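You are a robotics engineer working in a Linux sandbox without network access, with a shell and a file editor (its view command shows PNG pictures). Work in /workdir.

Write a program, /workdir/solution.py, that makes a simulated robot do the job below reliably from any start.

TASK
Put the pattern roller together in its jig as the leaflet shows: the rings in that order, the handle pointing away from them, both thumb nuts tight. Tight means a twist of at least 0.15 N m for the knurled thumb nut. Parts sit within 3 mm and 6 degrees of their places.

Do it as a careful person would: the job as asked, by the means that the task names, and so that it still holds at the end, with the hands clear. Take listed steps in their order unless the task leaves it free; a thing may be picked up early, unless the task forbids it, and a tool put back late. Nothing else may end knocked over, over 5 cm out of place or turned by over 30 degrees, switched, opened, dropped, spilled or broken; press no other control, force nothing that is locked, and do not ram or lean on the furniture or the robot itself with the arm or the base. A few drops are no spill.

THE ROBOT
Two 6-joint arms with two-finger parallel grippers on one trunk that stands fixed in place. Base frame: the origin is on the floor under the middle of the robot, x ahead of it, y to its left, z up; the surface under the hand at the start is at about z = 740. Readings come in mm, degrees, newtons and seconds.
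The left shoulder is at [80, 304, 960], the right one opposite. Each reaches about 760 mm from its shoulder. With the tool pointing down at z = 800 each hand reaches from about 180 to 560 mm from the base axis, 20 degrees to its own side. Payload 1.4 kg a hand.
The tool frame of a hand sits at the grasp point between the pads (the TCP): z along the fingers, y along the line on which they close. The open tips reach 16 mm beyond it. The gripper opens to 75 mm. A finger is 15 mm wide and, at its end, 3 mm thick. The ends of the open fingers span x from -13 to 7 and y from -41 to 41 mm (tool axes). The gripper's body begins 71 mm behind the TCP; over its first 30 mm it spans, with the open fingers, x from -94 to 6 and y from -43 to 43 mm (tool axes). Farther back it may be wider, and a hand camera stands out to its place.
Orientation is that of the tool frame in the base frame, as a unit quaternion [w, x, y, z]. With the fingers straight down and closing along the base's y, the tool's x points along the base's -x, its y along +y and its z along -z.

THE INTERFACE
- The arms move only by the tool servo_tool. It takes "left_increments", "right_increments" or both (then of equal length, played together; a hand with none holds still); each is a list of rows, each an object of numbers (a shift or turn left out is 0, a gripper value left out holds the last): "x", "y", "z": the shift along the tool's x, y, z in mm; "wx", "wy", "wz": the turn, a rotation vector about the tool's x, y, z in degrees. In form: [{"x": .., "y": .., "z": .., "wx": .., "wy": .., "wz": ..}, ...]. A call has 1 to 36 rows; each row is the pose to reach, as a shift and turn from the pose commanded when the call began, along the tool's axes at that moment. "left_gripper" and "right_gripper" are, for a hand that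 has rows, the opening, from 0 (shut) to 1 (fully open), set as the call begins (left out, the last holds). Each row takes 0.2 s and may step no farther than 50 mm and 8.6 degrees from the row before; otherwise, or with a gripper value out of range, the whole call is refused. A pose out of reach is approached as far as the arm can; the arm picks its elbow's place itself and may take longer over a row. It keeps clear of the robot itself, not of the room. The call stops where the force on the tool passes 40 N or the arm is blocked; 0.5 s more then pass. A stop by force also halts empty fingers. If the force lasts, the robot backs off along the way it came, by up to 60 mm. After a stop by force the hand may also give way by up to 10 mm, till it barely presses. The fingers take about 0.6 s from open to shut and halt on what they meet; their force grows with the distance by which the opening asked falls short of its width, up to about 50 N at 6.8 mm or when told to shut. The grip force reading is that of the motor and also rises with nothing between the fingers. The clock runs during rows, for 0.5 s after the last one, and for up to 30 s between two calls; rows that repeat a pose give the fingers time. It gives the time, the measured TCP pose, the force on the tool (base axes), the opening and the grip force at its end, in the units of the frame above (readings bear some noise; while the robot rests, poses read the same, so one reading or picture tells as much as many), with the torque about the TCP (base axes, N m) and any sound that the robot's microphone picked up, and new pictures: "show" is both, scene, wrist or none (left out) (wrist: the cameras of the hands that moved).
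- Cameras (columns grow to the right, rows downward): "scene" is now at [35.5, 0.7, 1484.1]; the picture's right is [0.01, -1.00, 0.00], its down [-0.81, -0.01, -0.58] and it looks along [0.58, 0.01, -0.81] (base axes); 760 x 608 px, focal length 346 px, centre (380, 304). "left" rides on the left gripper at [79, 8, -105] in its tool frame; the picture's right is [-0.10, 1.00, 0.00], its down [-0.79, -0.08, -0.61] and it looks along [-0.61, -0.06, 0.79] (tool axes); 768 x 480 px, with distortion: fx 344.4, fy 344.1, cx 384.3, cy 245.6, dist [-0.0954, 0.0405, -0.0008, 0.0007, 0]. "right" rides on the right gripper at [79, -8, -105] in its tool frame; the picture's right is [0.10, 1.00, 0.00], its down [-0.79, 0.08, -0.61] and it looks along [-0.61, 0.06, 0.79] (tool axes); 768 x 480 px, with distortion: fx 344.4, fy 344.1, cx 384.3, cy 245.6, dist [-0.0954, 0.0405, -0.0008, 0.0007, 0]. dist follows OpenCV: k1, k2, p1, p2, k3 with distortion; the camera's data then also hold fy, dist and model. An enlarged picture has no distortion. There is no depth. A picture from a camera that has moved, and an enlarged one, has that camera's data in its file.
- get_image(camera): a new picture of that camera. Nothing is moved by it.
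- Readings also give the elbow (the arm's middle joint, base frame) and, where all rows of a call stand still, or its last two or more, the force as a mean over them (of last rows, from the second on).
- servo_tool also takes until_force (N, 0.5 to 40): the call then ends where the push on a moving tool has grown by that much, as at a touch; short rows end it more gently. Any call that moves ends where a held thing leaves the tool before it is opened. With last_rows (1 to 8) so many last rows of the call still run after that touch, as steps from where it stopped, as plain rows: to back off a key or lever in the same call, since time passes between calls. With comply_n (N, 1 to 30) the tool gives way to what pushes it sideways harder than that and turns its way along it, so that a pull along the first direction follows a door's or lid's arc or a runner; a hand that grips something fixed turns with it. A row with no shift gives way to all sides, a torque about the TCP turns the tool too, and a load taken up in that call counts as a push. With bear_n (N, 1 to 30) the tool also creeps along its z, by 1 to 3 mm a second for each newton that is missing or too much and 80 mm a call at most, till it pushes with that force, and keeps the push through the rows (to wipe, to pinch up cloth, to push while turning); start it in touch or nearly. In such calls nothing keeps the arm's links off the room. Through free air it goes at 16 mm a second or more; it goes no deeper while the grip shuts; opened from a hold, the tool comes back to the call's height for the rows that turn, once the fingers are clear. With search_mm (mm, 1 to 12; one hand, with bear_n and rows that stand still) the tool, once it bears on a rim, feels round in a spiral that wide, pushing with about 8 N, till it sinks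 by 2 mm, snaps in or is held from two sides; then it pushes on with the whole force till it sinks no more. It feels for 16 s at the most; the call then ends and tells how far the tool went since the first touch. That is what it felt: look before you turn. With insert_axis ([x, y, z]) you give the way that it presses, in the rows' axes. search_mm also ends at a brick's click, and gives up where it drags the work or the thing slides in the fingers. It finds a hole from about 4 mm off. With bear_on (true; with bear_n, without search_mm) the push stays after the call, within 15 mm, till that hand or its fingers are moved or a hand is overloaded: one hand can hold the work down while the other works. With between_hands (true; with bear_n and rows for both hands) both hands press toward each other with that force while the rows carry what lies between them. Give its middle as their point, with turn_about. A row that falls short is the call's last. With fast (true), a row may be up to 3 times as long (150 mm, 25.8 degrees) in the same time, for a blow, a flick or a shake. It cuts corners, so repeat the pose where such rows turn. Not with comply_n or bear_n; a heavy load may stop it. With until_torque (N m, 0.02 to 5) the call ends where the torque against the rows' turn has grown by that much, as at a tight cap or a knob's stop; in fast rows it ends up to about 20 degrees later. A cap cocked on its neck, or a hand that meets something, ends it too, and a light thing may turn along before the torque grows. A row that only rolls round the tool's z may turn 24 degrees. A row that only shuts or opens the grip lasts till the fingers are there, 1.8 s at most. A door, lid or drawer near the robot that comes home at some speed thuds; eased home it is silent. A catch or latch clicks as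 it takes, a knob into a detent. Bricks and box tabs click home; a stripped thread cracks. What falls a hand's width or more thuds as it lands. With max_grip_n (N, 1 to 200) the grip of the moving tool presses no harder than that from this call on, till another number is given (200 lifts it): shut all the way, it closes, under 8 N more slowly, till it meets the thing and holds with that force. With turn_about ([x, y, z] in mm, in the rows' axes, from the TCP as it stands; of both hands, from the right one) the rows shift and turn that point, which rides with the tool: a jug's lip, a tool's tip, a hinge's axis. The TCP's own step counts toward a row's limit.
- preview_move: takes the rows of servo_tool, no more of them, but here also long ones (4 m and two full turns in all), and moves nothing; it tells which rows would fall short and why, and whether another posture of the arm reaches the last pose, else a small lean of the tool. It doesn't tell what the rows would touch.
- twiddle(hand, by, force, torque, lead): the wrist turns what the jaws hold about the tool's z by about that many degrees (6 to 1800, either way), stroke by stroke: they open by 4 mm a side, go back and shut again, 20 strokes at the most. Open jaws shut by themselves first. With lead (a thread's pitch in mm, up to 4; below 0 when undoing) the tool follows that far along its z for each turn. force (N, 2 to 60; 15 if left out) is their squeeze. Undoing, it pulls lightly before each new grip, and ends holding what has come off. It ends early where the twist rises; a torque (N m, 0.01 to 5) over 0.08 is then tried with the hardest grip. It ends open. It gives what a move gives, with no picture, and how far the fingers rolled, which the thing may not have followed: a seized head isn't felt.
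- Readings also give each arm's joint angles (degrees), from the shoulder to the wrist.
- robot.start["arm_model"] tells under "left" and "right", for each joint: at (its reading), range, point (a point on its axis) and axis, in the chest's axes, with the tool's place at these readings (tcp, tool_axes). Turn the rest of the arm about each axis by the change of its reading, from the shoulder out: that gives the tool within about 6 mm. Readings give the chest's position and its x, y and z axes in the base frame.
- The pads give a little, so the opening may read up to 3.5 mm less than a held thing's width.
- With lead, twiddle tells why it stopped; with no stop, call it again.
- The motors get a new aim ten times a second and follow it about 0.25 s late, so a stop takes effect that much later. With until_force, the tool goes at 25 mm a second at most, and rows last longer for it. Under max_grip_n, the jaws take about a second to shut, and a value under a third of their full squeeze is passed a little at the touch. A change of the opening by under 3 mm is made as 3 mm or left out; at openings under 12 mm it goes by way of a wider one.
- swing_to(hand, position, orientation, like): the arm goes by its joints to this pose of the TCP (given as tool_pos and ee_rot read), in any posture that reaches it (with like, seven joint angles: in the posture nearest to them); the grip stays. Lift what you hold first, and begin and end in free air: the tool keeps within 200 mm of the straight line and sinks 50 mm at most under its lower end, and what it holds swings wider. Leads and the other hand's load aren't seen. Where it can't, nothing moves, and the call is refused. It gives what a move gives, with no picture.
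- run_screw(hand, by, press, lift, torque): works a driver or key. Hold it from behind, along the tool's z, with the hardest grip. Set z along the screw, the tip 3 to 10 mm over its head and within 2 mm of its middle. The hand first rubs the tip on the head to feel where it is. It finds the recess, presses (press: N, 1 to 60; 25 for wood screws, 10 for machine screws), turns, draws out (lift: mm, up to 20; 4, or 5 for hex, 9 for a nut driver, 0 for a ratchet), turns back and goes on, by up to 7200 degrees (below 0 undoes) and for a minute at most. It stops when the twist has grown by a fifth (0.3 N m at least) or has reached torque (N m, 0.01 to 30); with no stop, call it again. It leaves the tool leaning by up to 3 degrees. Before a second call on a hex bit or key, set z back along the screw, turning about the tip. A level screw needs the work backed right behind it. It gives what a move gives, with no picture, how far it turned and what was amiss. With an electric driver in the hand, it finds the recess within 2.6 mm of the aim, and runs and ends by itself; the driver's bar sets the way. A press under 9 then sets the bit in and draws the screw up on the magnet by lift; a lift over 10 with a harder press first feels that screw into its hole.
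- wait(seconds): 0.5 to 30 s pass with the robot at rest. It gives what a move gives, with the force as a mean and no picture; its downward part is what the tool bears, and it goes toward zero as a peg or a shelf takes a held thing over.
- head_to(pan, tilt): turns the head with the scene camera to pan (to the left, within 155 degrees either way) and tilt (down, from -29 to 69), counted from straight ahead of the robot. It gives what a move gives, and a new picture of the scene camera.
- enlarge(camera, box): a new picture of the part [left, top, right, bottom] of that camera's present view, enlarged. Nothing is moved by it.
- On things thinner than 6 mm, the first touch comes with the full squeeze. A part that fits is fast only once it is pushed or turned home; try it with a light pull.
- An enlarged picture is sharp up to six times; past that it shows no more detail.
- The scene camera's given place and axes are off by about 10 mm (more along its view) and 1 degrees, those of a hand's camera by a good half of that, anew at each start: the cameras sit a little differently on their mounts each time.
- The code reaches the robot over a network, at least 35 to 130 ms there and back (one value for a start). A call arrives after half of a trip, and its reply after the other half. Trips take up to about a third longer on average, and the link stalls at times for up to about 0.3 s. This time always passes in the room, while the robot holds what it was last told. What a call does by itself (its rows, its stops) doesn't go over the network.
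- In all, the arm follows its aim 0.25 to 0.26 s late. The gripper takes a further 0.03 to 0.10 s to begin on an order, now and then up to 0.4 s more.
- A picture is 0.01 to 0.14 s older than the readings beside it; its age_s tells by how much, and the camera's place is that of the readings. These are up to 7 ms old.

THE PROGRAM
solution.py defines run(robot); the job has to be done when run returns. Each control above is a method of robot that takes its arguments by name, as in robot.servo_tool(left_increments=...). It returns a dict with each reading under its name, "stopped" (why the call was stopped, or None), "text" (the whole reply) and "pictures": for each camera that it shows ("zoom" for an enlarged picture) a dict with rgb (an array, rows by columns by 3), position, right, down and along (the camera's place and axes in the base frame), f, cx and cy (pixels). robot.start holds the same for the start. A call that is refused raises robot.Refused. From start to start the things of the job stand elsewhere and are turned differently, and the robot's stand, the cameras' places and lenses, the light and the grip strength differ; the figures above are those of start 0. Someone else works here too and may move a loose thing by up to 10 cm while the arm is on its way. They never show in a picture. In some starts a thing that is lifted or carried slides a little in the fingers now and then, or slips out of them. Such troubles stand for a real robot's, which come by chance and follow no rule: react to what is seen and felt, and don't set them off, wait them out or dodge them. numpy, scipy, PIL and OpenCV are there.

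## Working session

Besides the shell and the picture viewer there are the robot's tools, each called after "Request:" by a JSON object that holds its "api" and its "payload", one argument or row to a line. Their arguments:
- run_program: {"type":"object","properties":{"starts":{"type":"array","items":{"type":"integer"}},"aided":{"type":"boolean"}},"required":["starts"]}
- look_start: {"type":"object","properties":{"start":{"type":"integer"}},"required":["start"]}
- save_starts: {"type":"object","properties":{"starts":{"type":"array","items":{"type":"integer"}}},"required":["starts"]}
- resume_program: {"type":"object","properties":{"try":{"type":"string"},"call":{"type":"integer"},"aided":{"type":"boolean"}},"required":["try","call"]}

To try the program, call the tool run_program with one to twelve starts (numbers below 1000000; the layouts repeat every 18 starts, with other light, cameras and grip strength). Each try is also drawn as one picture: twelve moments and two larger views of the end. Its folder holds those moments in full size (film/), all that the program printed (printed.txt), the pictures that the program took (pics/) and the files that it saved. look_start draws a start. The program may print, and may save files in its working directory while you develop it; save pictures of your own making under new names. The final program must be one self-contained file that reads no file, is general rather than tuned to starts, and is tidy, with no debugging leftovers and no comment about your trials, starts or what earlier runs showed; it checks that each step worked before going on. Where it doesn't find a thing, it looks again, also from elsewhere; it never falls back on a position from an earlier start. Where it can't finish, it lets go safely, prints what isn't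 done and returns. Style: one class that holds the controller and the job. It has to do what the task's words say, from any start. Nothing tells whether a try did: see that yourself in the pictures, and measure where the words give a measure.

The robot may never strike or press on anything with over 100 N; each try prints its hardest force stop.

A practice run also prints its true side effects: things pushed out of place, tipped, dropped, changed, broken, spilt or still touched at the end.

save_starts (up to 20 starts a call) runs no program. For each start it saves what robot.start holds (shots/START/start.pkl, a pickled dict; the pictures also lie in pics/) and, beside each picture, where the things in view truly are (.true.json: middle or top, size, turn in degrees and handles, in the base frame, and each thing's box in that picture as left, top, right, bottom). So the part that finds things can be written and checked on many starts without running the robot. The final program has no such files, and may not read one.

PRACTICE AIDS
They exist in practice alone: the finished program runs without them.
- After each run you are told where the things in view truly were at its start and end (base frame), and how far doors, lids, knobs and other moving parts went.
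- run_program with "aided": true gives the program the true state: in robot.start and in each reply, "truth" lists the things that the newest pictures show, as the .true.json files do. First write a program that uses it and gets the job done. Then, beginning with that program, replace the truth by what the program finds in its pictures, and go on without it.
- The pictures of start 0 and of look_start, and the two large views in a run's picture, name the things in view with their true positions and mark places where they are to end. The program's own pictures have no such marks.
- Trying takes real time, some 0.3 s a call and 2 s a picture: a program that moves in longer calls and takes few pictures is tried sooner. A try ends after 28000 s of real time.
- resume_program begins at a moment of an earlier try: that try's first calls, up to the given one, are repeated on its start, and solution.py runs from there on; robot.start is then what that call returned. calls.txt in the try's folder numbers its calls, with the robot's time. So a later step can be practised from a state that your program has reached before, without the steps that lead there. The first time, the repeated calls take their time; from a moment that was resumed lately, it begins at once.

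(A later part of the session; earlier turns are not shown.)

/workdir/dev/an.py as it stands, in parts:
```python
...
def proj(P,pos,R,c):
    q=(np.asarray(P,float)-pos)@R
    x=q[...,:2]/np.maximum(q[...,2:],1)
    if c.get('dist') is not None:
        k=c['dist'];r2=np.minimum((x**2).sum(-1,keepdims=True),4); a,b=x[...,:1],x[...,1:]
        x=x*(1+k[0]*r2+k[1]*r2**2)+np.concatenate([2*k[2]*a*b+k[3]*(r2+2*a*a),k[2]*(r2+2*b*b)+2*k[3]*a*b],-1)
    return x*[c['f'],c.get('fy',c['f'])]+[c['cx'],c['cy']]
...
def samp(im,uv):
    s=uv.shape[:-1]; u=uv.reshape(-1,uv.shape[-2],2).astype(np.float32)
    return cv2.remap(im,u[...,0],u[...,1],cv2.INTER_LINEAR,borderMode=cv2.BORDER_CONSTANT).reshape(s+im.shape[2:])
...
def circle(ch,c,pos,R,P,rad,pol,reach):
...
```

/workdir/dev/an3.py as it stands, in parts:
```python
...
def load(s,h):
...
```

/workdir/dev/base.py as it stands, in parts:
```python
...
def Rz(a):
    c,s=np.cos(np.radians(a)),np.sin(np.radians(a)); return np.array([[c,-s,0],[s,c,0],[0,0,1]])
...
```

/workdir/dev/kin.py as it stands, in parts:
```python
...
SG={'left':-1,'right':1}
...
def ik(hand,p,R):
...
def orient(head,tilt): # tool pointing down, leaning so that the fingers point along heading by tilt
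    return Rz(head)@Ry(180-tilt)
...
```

View /workdir/pics/m.png

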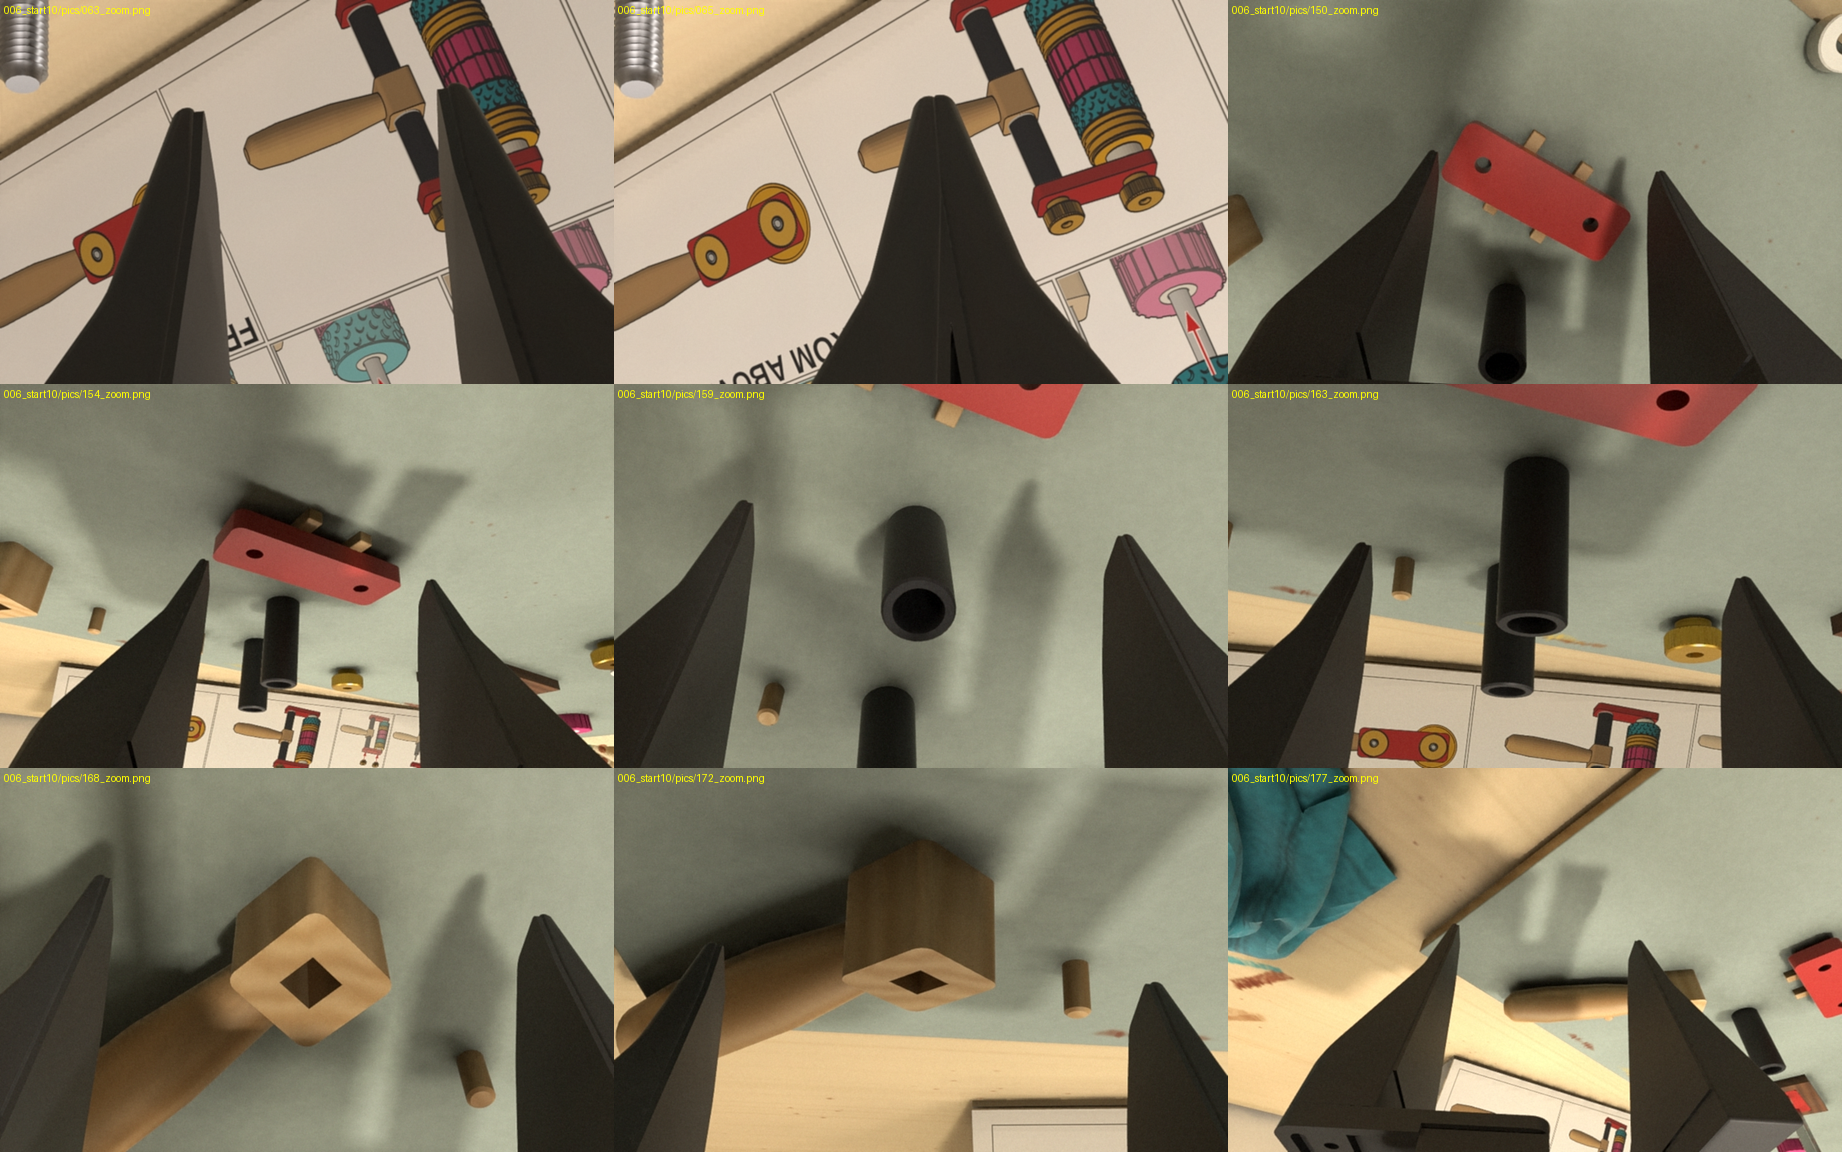

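```bash
cd /workdir; cat > dev/dims.py <<'E'
from an import *
L=pickle.load(open('runs/006_start10/log.pkl','rb'))
def view(i):
    r=L[i][1];c=r['pictures']['zoom'];return c,*r['truecam']
def rect(i,O,U,V,ru,rv,s):
    c,p,R=view(i);X,Y=np.meshgrid(np.arange(-ru,ru,1/s),np.arange(-rv,rv,1/s))
    im=samp(c['rgb'],proj(np.array(O)+X[...,None]*np.array(U)+Y[...,None]*np.array(V),p,R,c))
    im=(255*(im/255.)**.6).astype(np.uint8)
    for k in range(-int(ru),int(ru)+1):
        for j in range(-int(rv),int(rv)+1):
            if k%5==0 and j%5==0: cv2.circle(im,(int((k+ru)*s),int((j+rv)*s)),1+(k==0 or j==0),(0,0,255),-1)
    return im
def radial(i,O,r0,rmax,sect=None):
    c,p,R=view(i);im=np.log(c['rgb'].astype(np.float32)+15);O=np.array(O,float)
    a=np.linspace(0,2*np.pi,180,endpoint=False);n=np.stack([np.cos(a),np.sin(a),0*a],-1)
    for w in(2,1,.5,.3,.3):
        o=np.arange(-w,w,.02);pr=samp(im,proj(O+n[:,None]*(r0+o)[None,:,None],p,R,c))
        g=np.linalg.norm(np.gradient(cv2.GaussianBlur(pr,(0,0),3,sigmaY=.7),axis=1),axis=2);e=o[g.argmax(1)]
        x=least_squares(lambda x:np.c_[n[:,:2],np.ones(180)]@x-e,np.zeros(3),loss='cauchy',f_scale=w/5).x;O[:2]+=x[:2];r0+=x[2]
    o=np.arange(1,rmax,.02);pr=samp(im,proj(O+n[:,None]*o[None,:,None],p,R,c))
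    g=np.linalg.norm(np.gradient(cv2.GaussianBlur(pr,(0,0),2,sigmaY=.7),axis=1),axis=2).mean(0)
    from scipy.signal import find_peaks
    k=find_peaks(g,prominence=g.max()*.06)[0]
    print(L[i][0],O,'r0 %.3f'%r0,[(round(o[j],2),round(float(g[j]/g.max()),2)) for j in k],'dist',np.linalg.norm(O-p).round())
if __name__=='__main__':
    radial(7,[293,318,768],8.2,22);radial(15,[365,295,768],8.2,22);radial(23,[292,113,768],8.2,22)
    radial(11,[293,318,768],8.2,22);radial(19,[365,295,768],8.2,22);radial(27,[292,113,768],8.2,22)
    radial(31,[389,130,760],4.6,13);radial(35,[389,130,760],4.6,13);radial(39,[379,83,766],3.3,14);radial(43,[379,83,766],3.3,14)
    radial(135,[454,-111,796],6.2,11);radial(139,[454,-111,796],6.2,11)
    for s in(-1,1):radial(127,np.array([400,-130,765])+Rz(-87)@[25*s,0,0],3.3,5)
    def side(i,O,ru,rv,s):
        c,p,R=view(i);d=np.array(O)-p;u=np.array([-d[1],d[0],0])/np.hypot(d[0],d[1]);return rect(i,O,u,[0,0,-1],ru,rv,s)
    X,Y=Rz(-87)[:,0],Rz(-87)[:,1];X2,Y2=Rz(-44)[:,0],Rz(-44)[:,1]
    a=[rect(48,[470,90,760],[0,1,0],[1,0,0],65,35,7),rect(127,[400,-130,765],X,-Y,45.5,24.5,10)]
    b=[side(46,[470,115,880],10,20,13),side(47,[470,65,880],10,20,13),side(43,[379,83,760],15,20,13),rect(143,np.array([525,-268,776])-51*X2,X2,-Y2,20,20,13),rect(48,[470,90,760],[0,1,0],[1,0,0],15,20,13)]
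    W=np.zeros((1020,1830,3),np.uint8);x=0
    for i in a: W[:i.shape[0],x:x+i.shape[1]]=i;x+=i.shape[1]
    x=0
    for i in b: W[495:495+i.shape[0],x:x+i.shape[1]]=i;x+=i.shape[1]
    cv2.imwrite('pics/m.png',W[...,::-1])
E
python3 dev/dims.py | sed 's/np.float64//g'
```

```text
teal [293.69 318.04 768.  ] r0 6.267 [((1.16), 0.16), ((2.4), 1.0), ((6.22), 0.57), ((9.96), 0.29), ((18.0), 0.33)] dist 153.0
yellow [366.67 295.38 768.  ] r0 8.060 [((4.32), 1.0), ((8.06), 0.65), ((18.28), 0.31), ((19.66), 0.27)] dist 153.0
pink [293.85 112.86 768.  ] r0 8.044 [((4.34), 1.0), ((8.04), 0.73), ((18.28), 0.18), ((18.72), 0.24), ((19.92), 0.18)] dist 152.0
teal [295.3  319.27 768.  ] r0 8.236 [((4.38), 1.0), ((8.22), 0.64), ((18.72), 0.4)] dist 169.0
yellow [365.98 295.   768.  ] r0 6.400 [((2.52), 1.0), ((6.3), 0.92), ((10.18), 0.36), ((16.9), 0.61), ((18.18), 0.73), ((18.66), 0.65), ((19.7), 0.95), ((21.48), 0.63)] dist 159.0
pink [294.53 112.81 768.  ] r0 8.244 [((4.38), 1.0), ((8.22), 0.66), ((18.72), 0.37), ((21.22), 0.17)] dist 165.0
bush [386.22 130.19 760.  ] r0 4.736 [((4.74), 1.0), ((10.34), 0.34), ((11.14), 0.48)] dist 169.0
bush [390.16 128.62 760.  ] r0 4.805 [((4.82), 1.0), ((10.6), 0.5), ((12.12), 0.1)] dist 163.0
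nut [378.43  83.26 766.  ] r0 3.636 [((3.62), 1.0), ((11.42), 0.57), ((11.7), 0.27)] dist 198.0
nut [378.71  83.51 766.  ] r0 1.645 [((1.6), 0.96), ((3.86), 0.25), ((7.08), 1.0), ((8.56), 0.63), ((9.9), 0.6), ((11.04), 0.63), ((11.92), 0.84), ((12.84), 0.87)] dist 160.0
sleeve [ 455.3  -111.72  796.  ] r0 6.229 [((1.12), 0.15), ((6.22), 1.0), ((8.6), 0.47)] dist 168.0
sleeve [ 453.73 -112.    796.  ] r0 6.473 [((1.52), 1.0), ((4.54), 0.45), ((6.24), 0.46), ((10.8), 0.49)] dist 177.0
plate [ 398.79 -104.02  765.  ] r0 3.125 [((3.08), 1.0)] dist 174.0
plate [ 401.53 -153.89  765.  ] r0 3.167 [((1.16), 0.35), ((3.18), 1.0)] dist 164.0
```

View /workdir/pics/m.png

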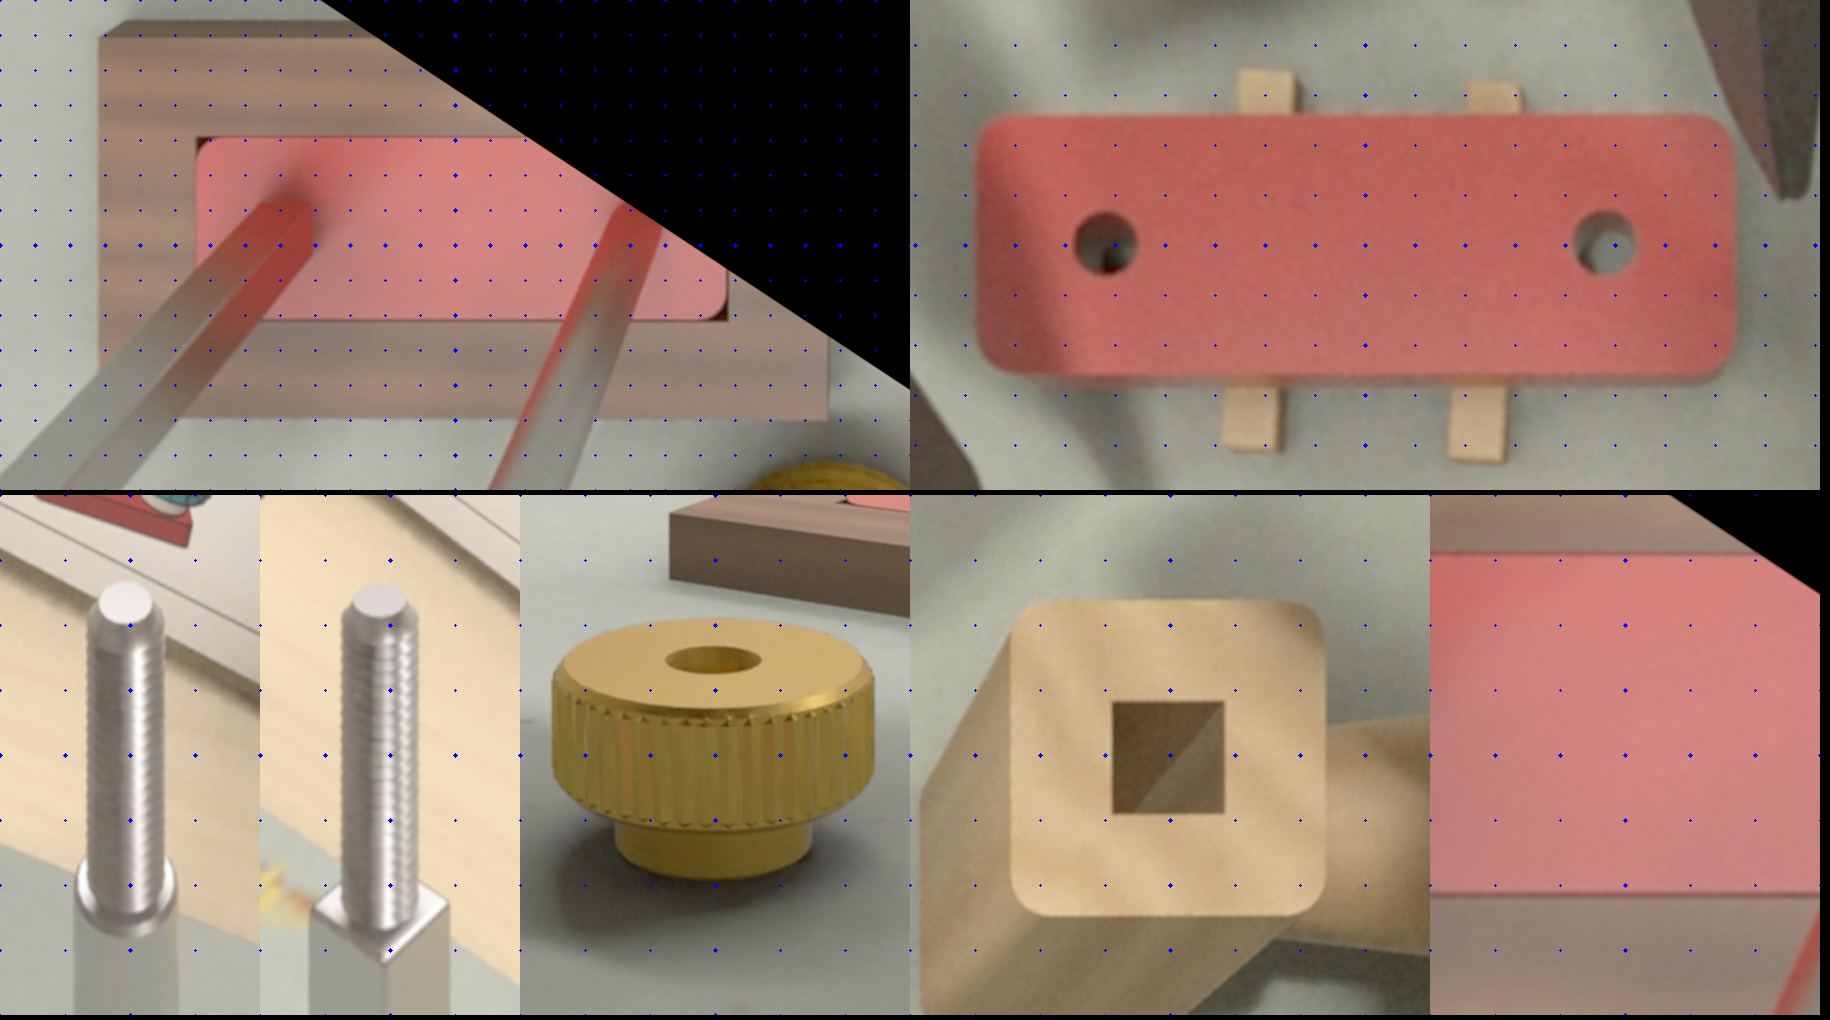

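```bash
cd /workdir; cat > dev/reach.py <<'E'
from kin import *
LO=np.array([-148,-88,2,-88,2,-118]);HI=np.array([173,118,175,88,178,118])
def ok(hand,p,R,m=3,D=503):
    q,d=ik(hand,p,R)
    return d<D and (q>LO+m).all() and (q<HI-m).all()
def rng(v):
    if not v: return '-'
    out=[];a=b=v[0]
    for x in v[1:]:
        if x-b>5: out.append((a,b));a=x
        b=x
    out.append((a,b));return ','.join('%d..%d'%o for o in out)
for F in [(420,-60),(420,40),(420,90),(470,-10),(470,40),(470,90),(470,140),(520,-10),(520,40),(520,90),(570,90)]:
    print(F)
    for h in SG:
        s=''
        for name,dy,z in(('plate',0,908),('handle',-25,918)):
            for hd in(90,-90):
                s+=' %s%+d: %s;'%(name,hd,rng([a for a in range(-70,71,5) if all(ok(h,[F[0],F[1]+dy,zz],orient(hd,a)) for zz in(z,z-30))]))
        print('  ',h,s)
        for dy in(25,-25):
            print('      nut',dy,' '.join('a%d:[%s]'%(a,rng([hd for hd in range(-180,181,5) if all(ok(h,[F[0],F[1]+dy,zz],orient(hd,a)) for zz in(910,885))])) for a in(0,15,25,35,45)))
E
cd dev; python3 reach.py
```

```text
(420, -60)
   left  plate+90: -; plate-90: 20..70; handle+90: -; handle-90: 25..70;
      nut 25 a0:[-160..-145,60..75] a15:[-105..20] a25:[-120..35] a35:[-125..35] a45:[-125..35]
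      nut -25 a0:[-] a15:[-] a25:[-90..0] a35:[-110..15] a45:[-115..20]
   right  plate+90: -5..70; plate-90: -65..-15; handle+90: -5..70; handle-90: -70..-5;
      nut 25 a0:[-80..0,70..155] a15:[-75..150] a25:[-60..135] a35:[-55..130] a45:[-50..125]
      nut -25 a0:[-85..150] a15:[-80..145] a25:[-75..135] a35:[-65..130] a45:[-60..120]
(420, 40)
   left  plate+90: -50..-25; plate-90: 0..70; handle+90: -; handle-90: 5..70;
      nut 25 a0:[-150..85] a15:[-145..80] a25:[-135..70] a35:[-130..60] a45:[-120..55]
      nut -25 a0:[-155..-95,20..80] a15:[-145..70] a25:[-130..55] a35:[-125..50] a45:[-125..45]
   right  plate+90: 15..70; plate-90: -; handle+90: 10..70; handle-90: -;
      nut 25 a0:[-] a15:[-] a25:[-15..105] a35:[-25..115] a45:[-30..120]
      nut -25 a0:[-75..-45,125..160] a15:[-50..130] a25:[-45..125] a35:[-45..125] a45:[-40..125]
(420, 90)
   left  plate+90: -70..0; plate-90: -10..70; handle+90: -65..-10; handle-90: -5..70;
      nut 25 a0:[-145..90] a15:[-140..85] a25:[-135..80] a35:[-125..70] a45:[-120..65]
      nut -25 a0:[-150..85] a15:[-145..80] a25:[-135..70] a35:[-130..60] a45:[-120..55]
   right  plate+90: 25..70; plate-90: -; handle+90: 25..70; handle-90: -;
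      nut 25 a0:[-] a15:[-] a25:[-] a35:[0..100] a45:[-10..110]
      nut -25 a0:[-] a15:[-] a25:[-15..105] a35:[-25..115] a45:[-30..120]
(470, -10)
   left  plate+90: -; plate-90: 25..70; handle+90: -; handle-90: 30..70;
      nut 25 a0:[-150..-150,80..80] a15:[-70..0] a25:[-105..35] a35:[-110..40] a45:[-115..45]
      nut -25 a0:[-] a15:[-] a25:[-80..5] a35:[-100..20] a45:[-105..30]
   right  plate+90: 20..70; plate-90: -; handle+90: 15..70; handle-90: -55..-15;
      nut 25 a0:[-] a15:[-] a25:[-20..95] a35:[-30..105] a45:[-35..110]
      nut -25 a0:[-85..-65,130..150] a15:[-40..105] a25:[-50..115] a35:[-50..115] a45:[-50..115]
(470, 40)
   left  plate+90: -60..-10; plate-90: 15..70; handle+90: -40..-30; handle-90: 20..70;
      nut 25 a0:[-145..-110,50..90] a15:[-125..65] a25:[-120..60] a35:[-115..55] a45:[-115..55]
      nut -25 a0:[-150..-150,80..80] a15:[-70..0] a25:[-105..35] a35:[-110..40] a45:[-115..45]
   right  plate+90: 30..70; plate-90: -; handle+90: 25..70; handle-90: -;
      nut 25 a0:[-] a15:[-] a25:[-] a35:[-10..90] a45:[-20..100]
      nut -25 a0:[-] a15:[-] a25:[-20..95] a35:[-30..105] a45:[-35..110]
(470, 90)
   left  plate+90: -70..5; plate-90: 0..70; handle+90: -70..0; handle-90: 10..70;
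      nut 25 a0:[-140..-65,15..95] a15:[-135..85] a25:[-120..75] a35:[-115..65] a45:[-110..60]
      nut -25 a0:[-145..-110,50..90] a15:[-125..65] a25:[-120..60] a35:[-115..55] a45:[-115..55]
   right  plate+90: 40..70; plate-90: -; handle+90: 35..70; handle-90: -;
      nut 25 a0:[-] a15:[-] a25:[-] a35:[20..70] a45:[0..90]
      nut -25 a0:[-] a15:[-] a25:[-] a35:[-10..90] a45:[-20..100]
(470, 140)
   left  plate+90: -70..15; plate-90: -10..70; handle+90: -70..10; handle-90: 0..70;
      nut 25 a0:[-135..100] a15:[-130..95] a25:[-120..85] a35:[-115..75] a45:[-105..70]
      nut -25 a0:[-140..-65,15..95] a15:[-135..85] a25:[-120..75] a35:[-115..65] a45:[-110..60]
   right  plate+90: 50..70; plate-90: -; handle+90: 45..70; handle-90: -;
      nut 25 a0:[-] a15:[-] a25:[-] a35:[-] a45:[20..75]
      nut -25 a0:[-] a15:[-] a25:[-] a35:[20..70] a45:[0..90]
(520, -10)
   left  plate+90: -; plate-90: 40..70; handle+90: -; handle-90: 45..70;
      nut 25 a0:[-] a15:[-] a25:[-55..-5] a35:[-85..25] a45:[-95..30]
      nut -25 a0:[-] a15:[-] a25:[-] a35:[-70..0] a45:[-90..15]
   right  plate+90: 40..70; plate-90: -50..-20; handle+90: 35..70; handle-90: -60..-15;
      nut 25 a0:[-] a15:[-] a25:[-] a35:[-10..80] a45:[-25..90]
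      nut -25 a0:[-] a15:[-] a25:[-10..70] a35:[-30..90] a45:[-35..95]
(520, 40)
   left  plate+90: -65..-15; plate-90: 35..70; handle+90: -50..-20; handle-90: 40..70;
      nut 25 a0:[-] a15:[-] a25:[-85..30] a35:[-95..40] a45:[-100..45]
      nut -25 a0:[-] a15:[-] a25:[-55..-5] a35:[-85..25] a45:[-95..30]
   right  plate+90: 45..70; plate-90: -; handle+90: 45..70; handle-90: -;
      nut 25 a0:[-] a15:[-] a25:[-] a35:[20..55] a45:[-5..85]
      nut -25 a0:[-] a15:[-] a25:[-] a35:[-10..80] a45:[-25..90]
(520, 90)
   left  plate+90: -70..-5; plate-90: 25..70; handle+90: -70..-10; handle-90: 30..70;
      nut 25 a0:[-140..-130,85..95] a15:[-70..30] a25:[-95..55] a35:[-100..55] a45:[-100..55]
      nut -25 a0:[-] a15:[-] a25:[-85..30] a35:[-95..40] a45:[-100..45]
   right  plate+90: 55..70; plate-90: -; handle+90: 50..70; handle-90: -;
      nut 25 a0:[-] a15:[-] a25:[-] a35:[-] a45:[15..70]
      nut -25 a0:[-] a15:[-] a25:[-] a35:[20..55] a45:[-5..85]
(570, 90)
   left  plate+90: -70..-40; plate-90: 60..70; handle+90: -70..-45; handle-90: 60..70;
      nut 25 a0:[-] a15:[-] a25:[-40..0] a35:[-75..35] a45:[-85..45]
      nut -25 a0:[-] a15:[-] a25:[-] a35:[-65..15] a45:[-80..30]
   right  plate+90: 70..70; plate-90: -; handle+90: 70..70; handle-90: -;
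      nut 25 a0:[-] a15:[-] a25:[-] a35:[-] a45:[-]
      nut -25 a0:[-] a15:[-] a25:[-] a35:[-] a45:[15..55]
```

```bash
cd /workdir; ls; ls dev runs; cat dev/kin.py dev/base.py dev/base2.py
```

```text
dev
pics
runs
shots
solution.py
start0
dev:
an.py
an2.py
an3.py
an4.py
base.py
base2.py
cal0.pkl
cal10.pkl
cal8.pkl
calib.txt
dims.py
g1.py
kin.py
mont.py
pnp0.py
reach.py

runs:
002_start1
003_start1
004_start0
005_start0
005_start10
005_start8
006_start10
import numpy as np
from scipy.spatial.transform import Rotation as Ro
def Rx(a):
    c,s=np.cos(np.radians(a)),np.sin(np.radians(a)); return np.array([[1,0,0],[0,c,-s],[0,s,c]])
def Ry(a):
    c,s=np.cos(np.radians(a)),np.sin(np.radians(a)); return np.array([[c,0,s],[0,1,0],[-s,0,c]])
def Rz(a):
    c,s=np.cos(np.radians(a)),np.sin(np.radians(a)); return np.array([[c,-s,0],[s,c,0],[0,0,1]])
SG={'left':-1,'right':1}
TOOL=np.array([44.3,0,166.3])
def fk(hand,q):
    s=SG[hand]
    if len(q)==7: q=[q[0],q[1],q[3],q[4],q[5],q[6]]
    A=Rz(s*q[0]); B=A@Ry(q[1]+q[2]+q[3]); R=B@Rx(s*(q[4]-90))@Rz(s*q[5])
    p=np.array([60,-s*300,960.])+A@([20,0,0]+Ry(q[1])@[0,0,264]+Ry(q[1]+q[2])@[-60,0,245])+B@[0,0,74]+R@TOOL
    return p,R
def ik(hand,p,R):
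    s=SG[hand]
    W=np.asarray(p)-R@TOOL-[60,-s*300,960]
    h=np.degrees(np.arctan2(W[1],W[0]))
    M=Rz(-h)@R
    th=np.degrees(np.arctan2(M[0,2],M[2,2]))%360; b=np.degrees(np.arcsin(-M[1,2])); c=np.degrees(np.arctan2(M[1,0],M[1,1]))
    r=np.hypot(W[0],W[1])-20-74*np.sin(np.radians(th)); z=W[2]-74*np.cos(np.radians(th))
    d=np.hypot(r,z); L1,L2=264,np.hypot(60,245)
    ce=np.clip((d*d-L1*L1-L2*L2)/(2*L1*L2),-1,1); e=np.arccos(ce)
    q2=np.degrees(np.arctan2(r,z)-np.arctan2(L2*np.sin(e),L1+L2*ce)); q4=np.degrees(e+np.arctan2(60,245))
    return np.array([s*h,q2,q4,th-q2-q4,90+s*b,s*c]),d
def orient(head,tilt): # tool pointing down, leaning so that the fingers point along heading by tilt
    return Rz(head)@Ry(180-tilt)
def quat(R):
    x,y,z,w=Ro.from_matrix(R).as_quat(); return [w,x,y,z]
def mat(q): return Ro.from_quat([q[1],q[2],q[3],q[0]]).as_matrix()
if __name__=='__main__':
    import pickle
    np.set_printoptions(precision=2,suppress=True)
    for s in range(0,18,3):
        d=pickle.load(open(f'shots/{s}/start.pkl','rb'))
        for h in SG:
            m=d['arm_model'][h]
            p,R=fk(h,m['at']); print(p-np.array(d[h+'_tool_pos']),Ro.from_matrix(R@mat(d[h+'_ee_rot']).T).as_rotvec(degrees=True), ik(h,p,R)[0]-np.array(m['at'])[[0,1,3,4,5,6]])
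import numpy as np
from scipy.spatial.transform import Rotation as Ro
def Rx(a):
    c,s=np.cos(np.radians(a)),np.sin(np.radians(a)); return np.array([[1,0,0],[0,c,-s],[0,s,c]])
def Ry(a):
    c,s=np.cos(np.radians(a)),np.sin(np.radians(a)); return np.array([[c,0,s],[0,1,0],[-s,0,c]])
def Rz(a):
    c,s=np.cos(np.radians(a)),np.sin(np.radians(a)); return np.array([[c,-s,0],[s,c,0],[0,0,1]])
SG={'left':-1,'right':1}
TOOL=np.array([44.3,0,166.3])
def fk(hand,q):
    s=SG[hand]
    if len(q)==7: q=[q[0],q[1],q[3],q[4],q[5],q[6]]
    A=Rz(s*q[0]); B=A@Ry(q[1]+q[2]+q[3]); R=B@Rx(s*(q[4]-90))@Rz(s*q[5])
    p=np.array([60,-s*300,960.])+A@([20,0,0]+Ry(q[1])@[0,0,264]+Ry(q[1]+q[2])@[-60,0,245])+B@[0,0,74]+R@TOOL
    return p,R
def ik(hand,p,R):
    s=SG[hand]
    W=np.asarray(p)-R@TOOL-[60,-s*300,960]
    h=np.degrees(np.arctan2(W[1],W[0]))
    M=Rz(-h)@R
    th=np.degrees(np.arctan2(M[0,2],M[2,2]))%360; b=np.degrees(np.arcsin(-M[1,2])); c=np.degrees(np.arctan2(M[1,0],M[1,1]))
    r=np.hypot(W[0],W[1])-20-74*np.sin(np.radians(th)); z=W[2]-74*np.cos(np.radians(th))
    d=np.hypot(r,z); L1,L2=264,np.hypot(60,245)
    ce=np.clip((d*d-L1*L1-L2*L2)/(2*L1*L2),-1,1); e=np.arccos(ce)
    q2=np.degrees(np.arctan2(r,z)-np.arctan2(L2*np.sin(e),L1+L2*ce)); q4=np.degrees(e+np.arctan2(60,245))
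    return np.array([s*h,q2,q4,th-q2-q4,90+s*b,s*c]),d
def orient(head,tilt): # tool pointing down, leaning so that the fingers point along heading by tilt
    return Rz(head)@Ry(180-tilt)
def quat(R):
    x,y,z,w=Ro.from_matrix(R).as_quat(); return [w,x,y,z]
def mat(q): return Ro.from_quat([q[1],q[2],q[3],q[0]]).as_matrix()
import pickle
LO=np.array([-148,-88,2,-88,2,-118]);HI=np.array([173,118,175,88,178,118])
def ok(hand,p,R,m=4):
    q,d=ik(hand,p,R)
    return d<505 and (q>LO+m).all() and (q<HI-m).all()
class B:
    def __init__(s,robot):
        s.r=robot; s.last=robot.start; s.log=[('start',robot.start,None)]
    def call(s,name,tag='',**k):
        r=getattr(s.r,name)(**k)
        if 'left_tool_pos' in r: s.last=r
        s.log.append((tag or name,r,k)); return r
    def pose(s,h): return np.array(s.last[h+'_tool_pos']),mat(s.last[h+'_ee_rot'])
    def rows(s,h,path):
        p0,R0=s.pose(h); out=[]
        for p,R in path:
            d=R0.T@(p-p0); w=Ro.from_matrix(R0.T@R).as_rotvec(degrees=True)
            out.append(dict(zip(('x','y','z','wx','wy','wz'),map(float,[*d,*w]))))
        return out
    def move(s,h,p,R=None,step=30,hold=0,tag='',grip=None,**k):
        p0,R0=s.pose(h); p=np.array(p,float); R=R0 if R is None else R
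        w=Ro.from_matrix(R0.T@R).as_rotvec(degrees=True)
        n=min(36-hold,int(max(1,np.ceil(np.linalg.norm(p-p0)/step),np.ceil(np.linalg.norm(w)/6))))
        path=[(p0+(p-p0)*t,R0@Ro.from_rotvec(w*t,degrees=True).as_matrix()) for t in np.arange(1,n+1)/n]
        path+=path[-1:]*hold
        if grip is not None: k[h+'_gripper']=grip
        return s.call('servo_tool',tag,**{h+'_increments':s.rows(h,path)},**k)
    def save(s): pickle.dump(s.log,open('log.pkl','wb'))
def rot(w): return Ro.from_rotvec(w,degrees=True).as_matrix()
MT={'left':(np.array([78.64,7.95,-104.93]),rot([-28.41,-31.39,91.76])),'right':(np.array([80.51,-7.82,-104.5]),rot([-30.55,-27.69,81.11]))}
def grav(h,q):
    s=SG[h]
    A=Rz(s*q[0]); o1=np.array([60,-s*300,960.]); o2=o1+A@[20,0,0]; A2=A@Ry(q[1]); o3=o2+A2@[0,0,264]; A3=A2@Ry(q[2]); o4=o3+A3@[-60,0,245]
    B=A3@Ry(q[3]); o5=o4+B@[0,0,74]; C=B@Rx(s*(q[4]-90)); R=C@Rz(s*q[5])
    ax=np.array([[0,0,s],A[:,1],A[:,1],A[:,1],s*B[:,0],s*R[:,2]]); o=np.array([o1,o2,o3,o4,o5,o5])
    com=[o1,(o2+o3)/2,(o3+o4)/2,o4+B@[0,0,50],o5+C@[0,0,20],o5+R@[5,0,70]];m=[0,1.4,1.0,.45,.4,.7]
    return np.array([sum(ax[j]@np.cross(com[k]-o[j],[0,0,-9.81e-3*m[k]]) for k in range(j,6)) for j in range(6)])
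class C(B):
    def __init__(s,robot,start):
        super().__init__(robot); s.cal={h:{k:np.array(v) for k,v in CAL[start,h].items()} for h in SG}
    def to_true(s,h,p,R):
        o=s.cal[h];q=ik(h,p+R@[.3,0,0],R)[0]; p,R=fk(h,q+o['off']+o['grav']*grav(h,q)); p=p-R@[.3,0,0]
        b0=np.array([60,-SG[h]*300,900.]);Rb=rot(o['base'][3:]); return b0+o['base'][:3]+Rb@(p-b0),Rb@R
    def to_read(s,h,p,R):
        a,A=np.array(p,float),R
        for i in range(5):
            t,T=s.to_true(h,a,A); a=a+p-t; A=R@T.T@A
        return a,A
    def true(s,h): return s.to_true(h,*s.pose(h))
    def go(s,h,p,R=None,**k):
        R=s.true(h)[1] if R is None else R
        a,A=s.to_read(h,np.array(p,float),R)
        if not ok(h,a,A,0): print('   unreachable?',np.round(ik(h,a,A)[0]),ik(h,a,A)[1])
        return s.move(h,a,A,**k)
    def cam(s,h):
        p,R=s.true(h);m=s.cal[h]['mount']; return p+R@(MT[h][0]+m[:3]),R@rot(m[3:])@MT[h][1]
    def zoom(s,h,P,z=6,tag='zoom'):
        p,R=s.cam(h);q=(np.array(P)-p)@R;x=q[:2]/q[2];r2=x@x;u,v=x*(1-.0954*r2+.0405*r2*r2)*344.3+[384.3,245.6]
        w,hh=384/z,240/z;u=np.clip(u,w,768-w);v=np.clip(v,hh,480-hh)
        r=s.call('enlarge',tag,camera=h,box=[int(u-w),int(v-hh),int(u-w)+int(2*w),int(v-hh)+int(2*hh)]); r['truecam']=(p,R); return r
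```

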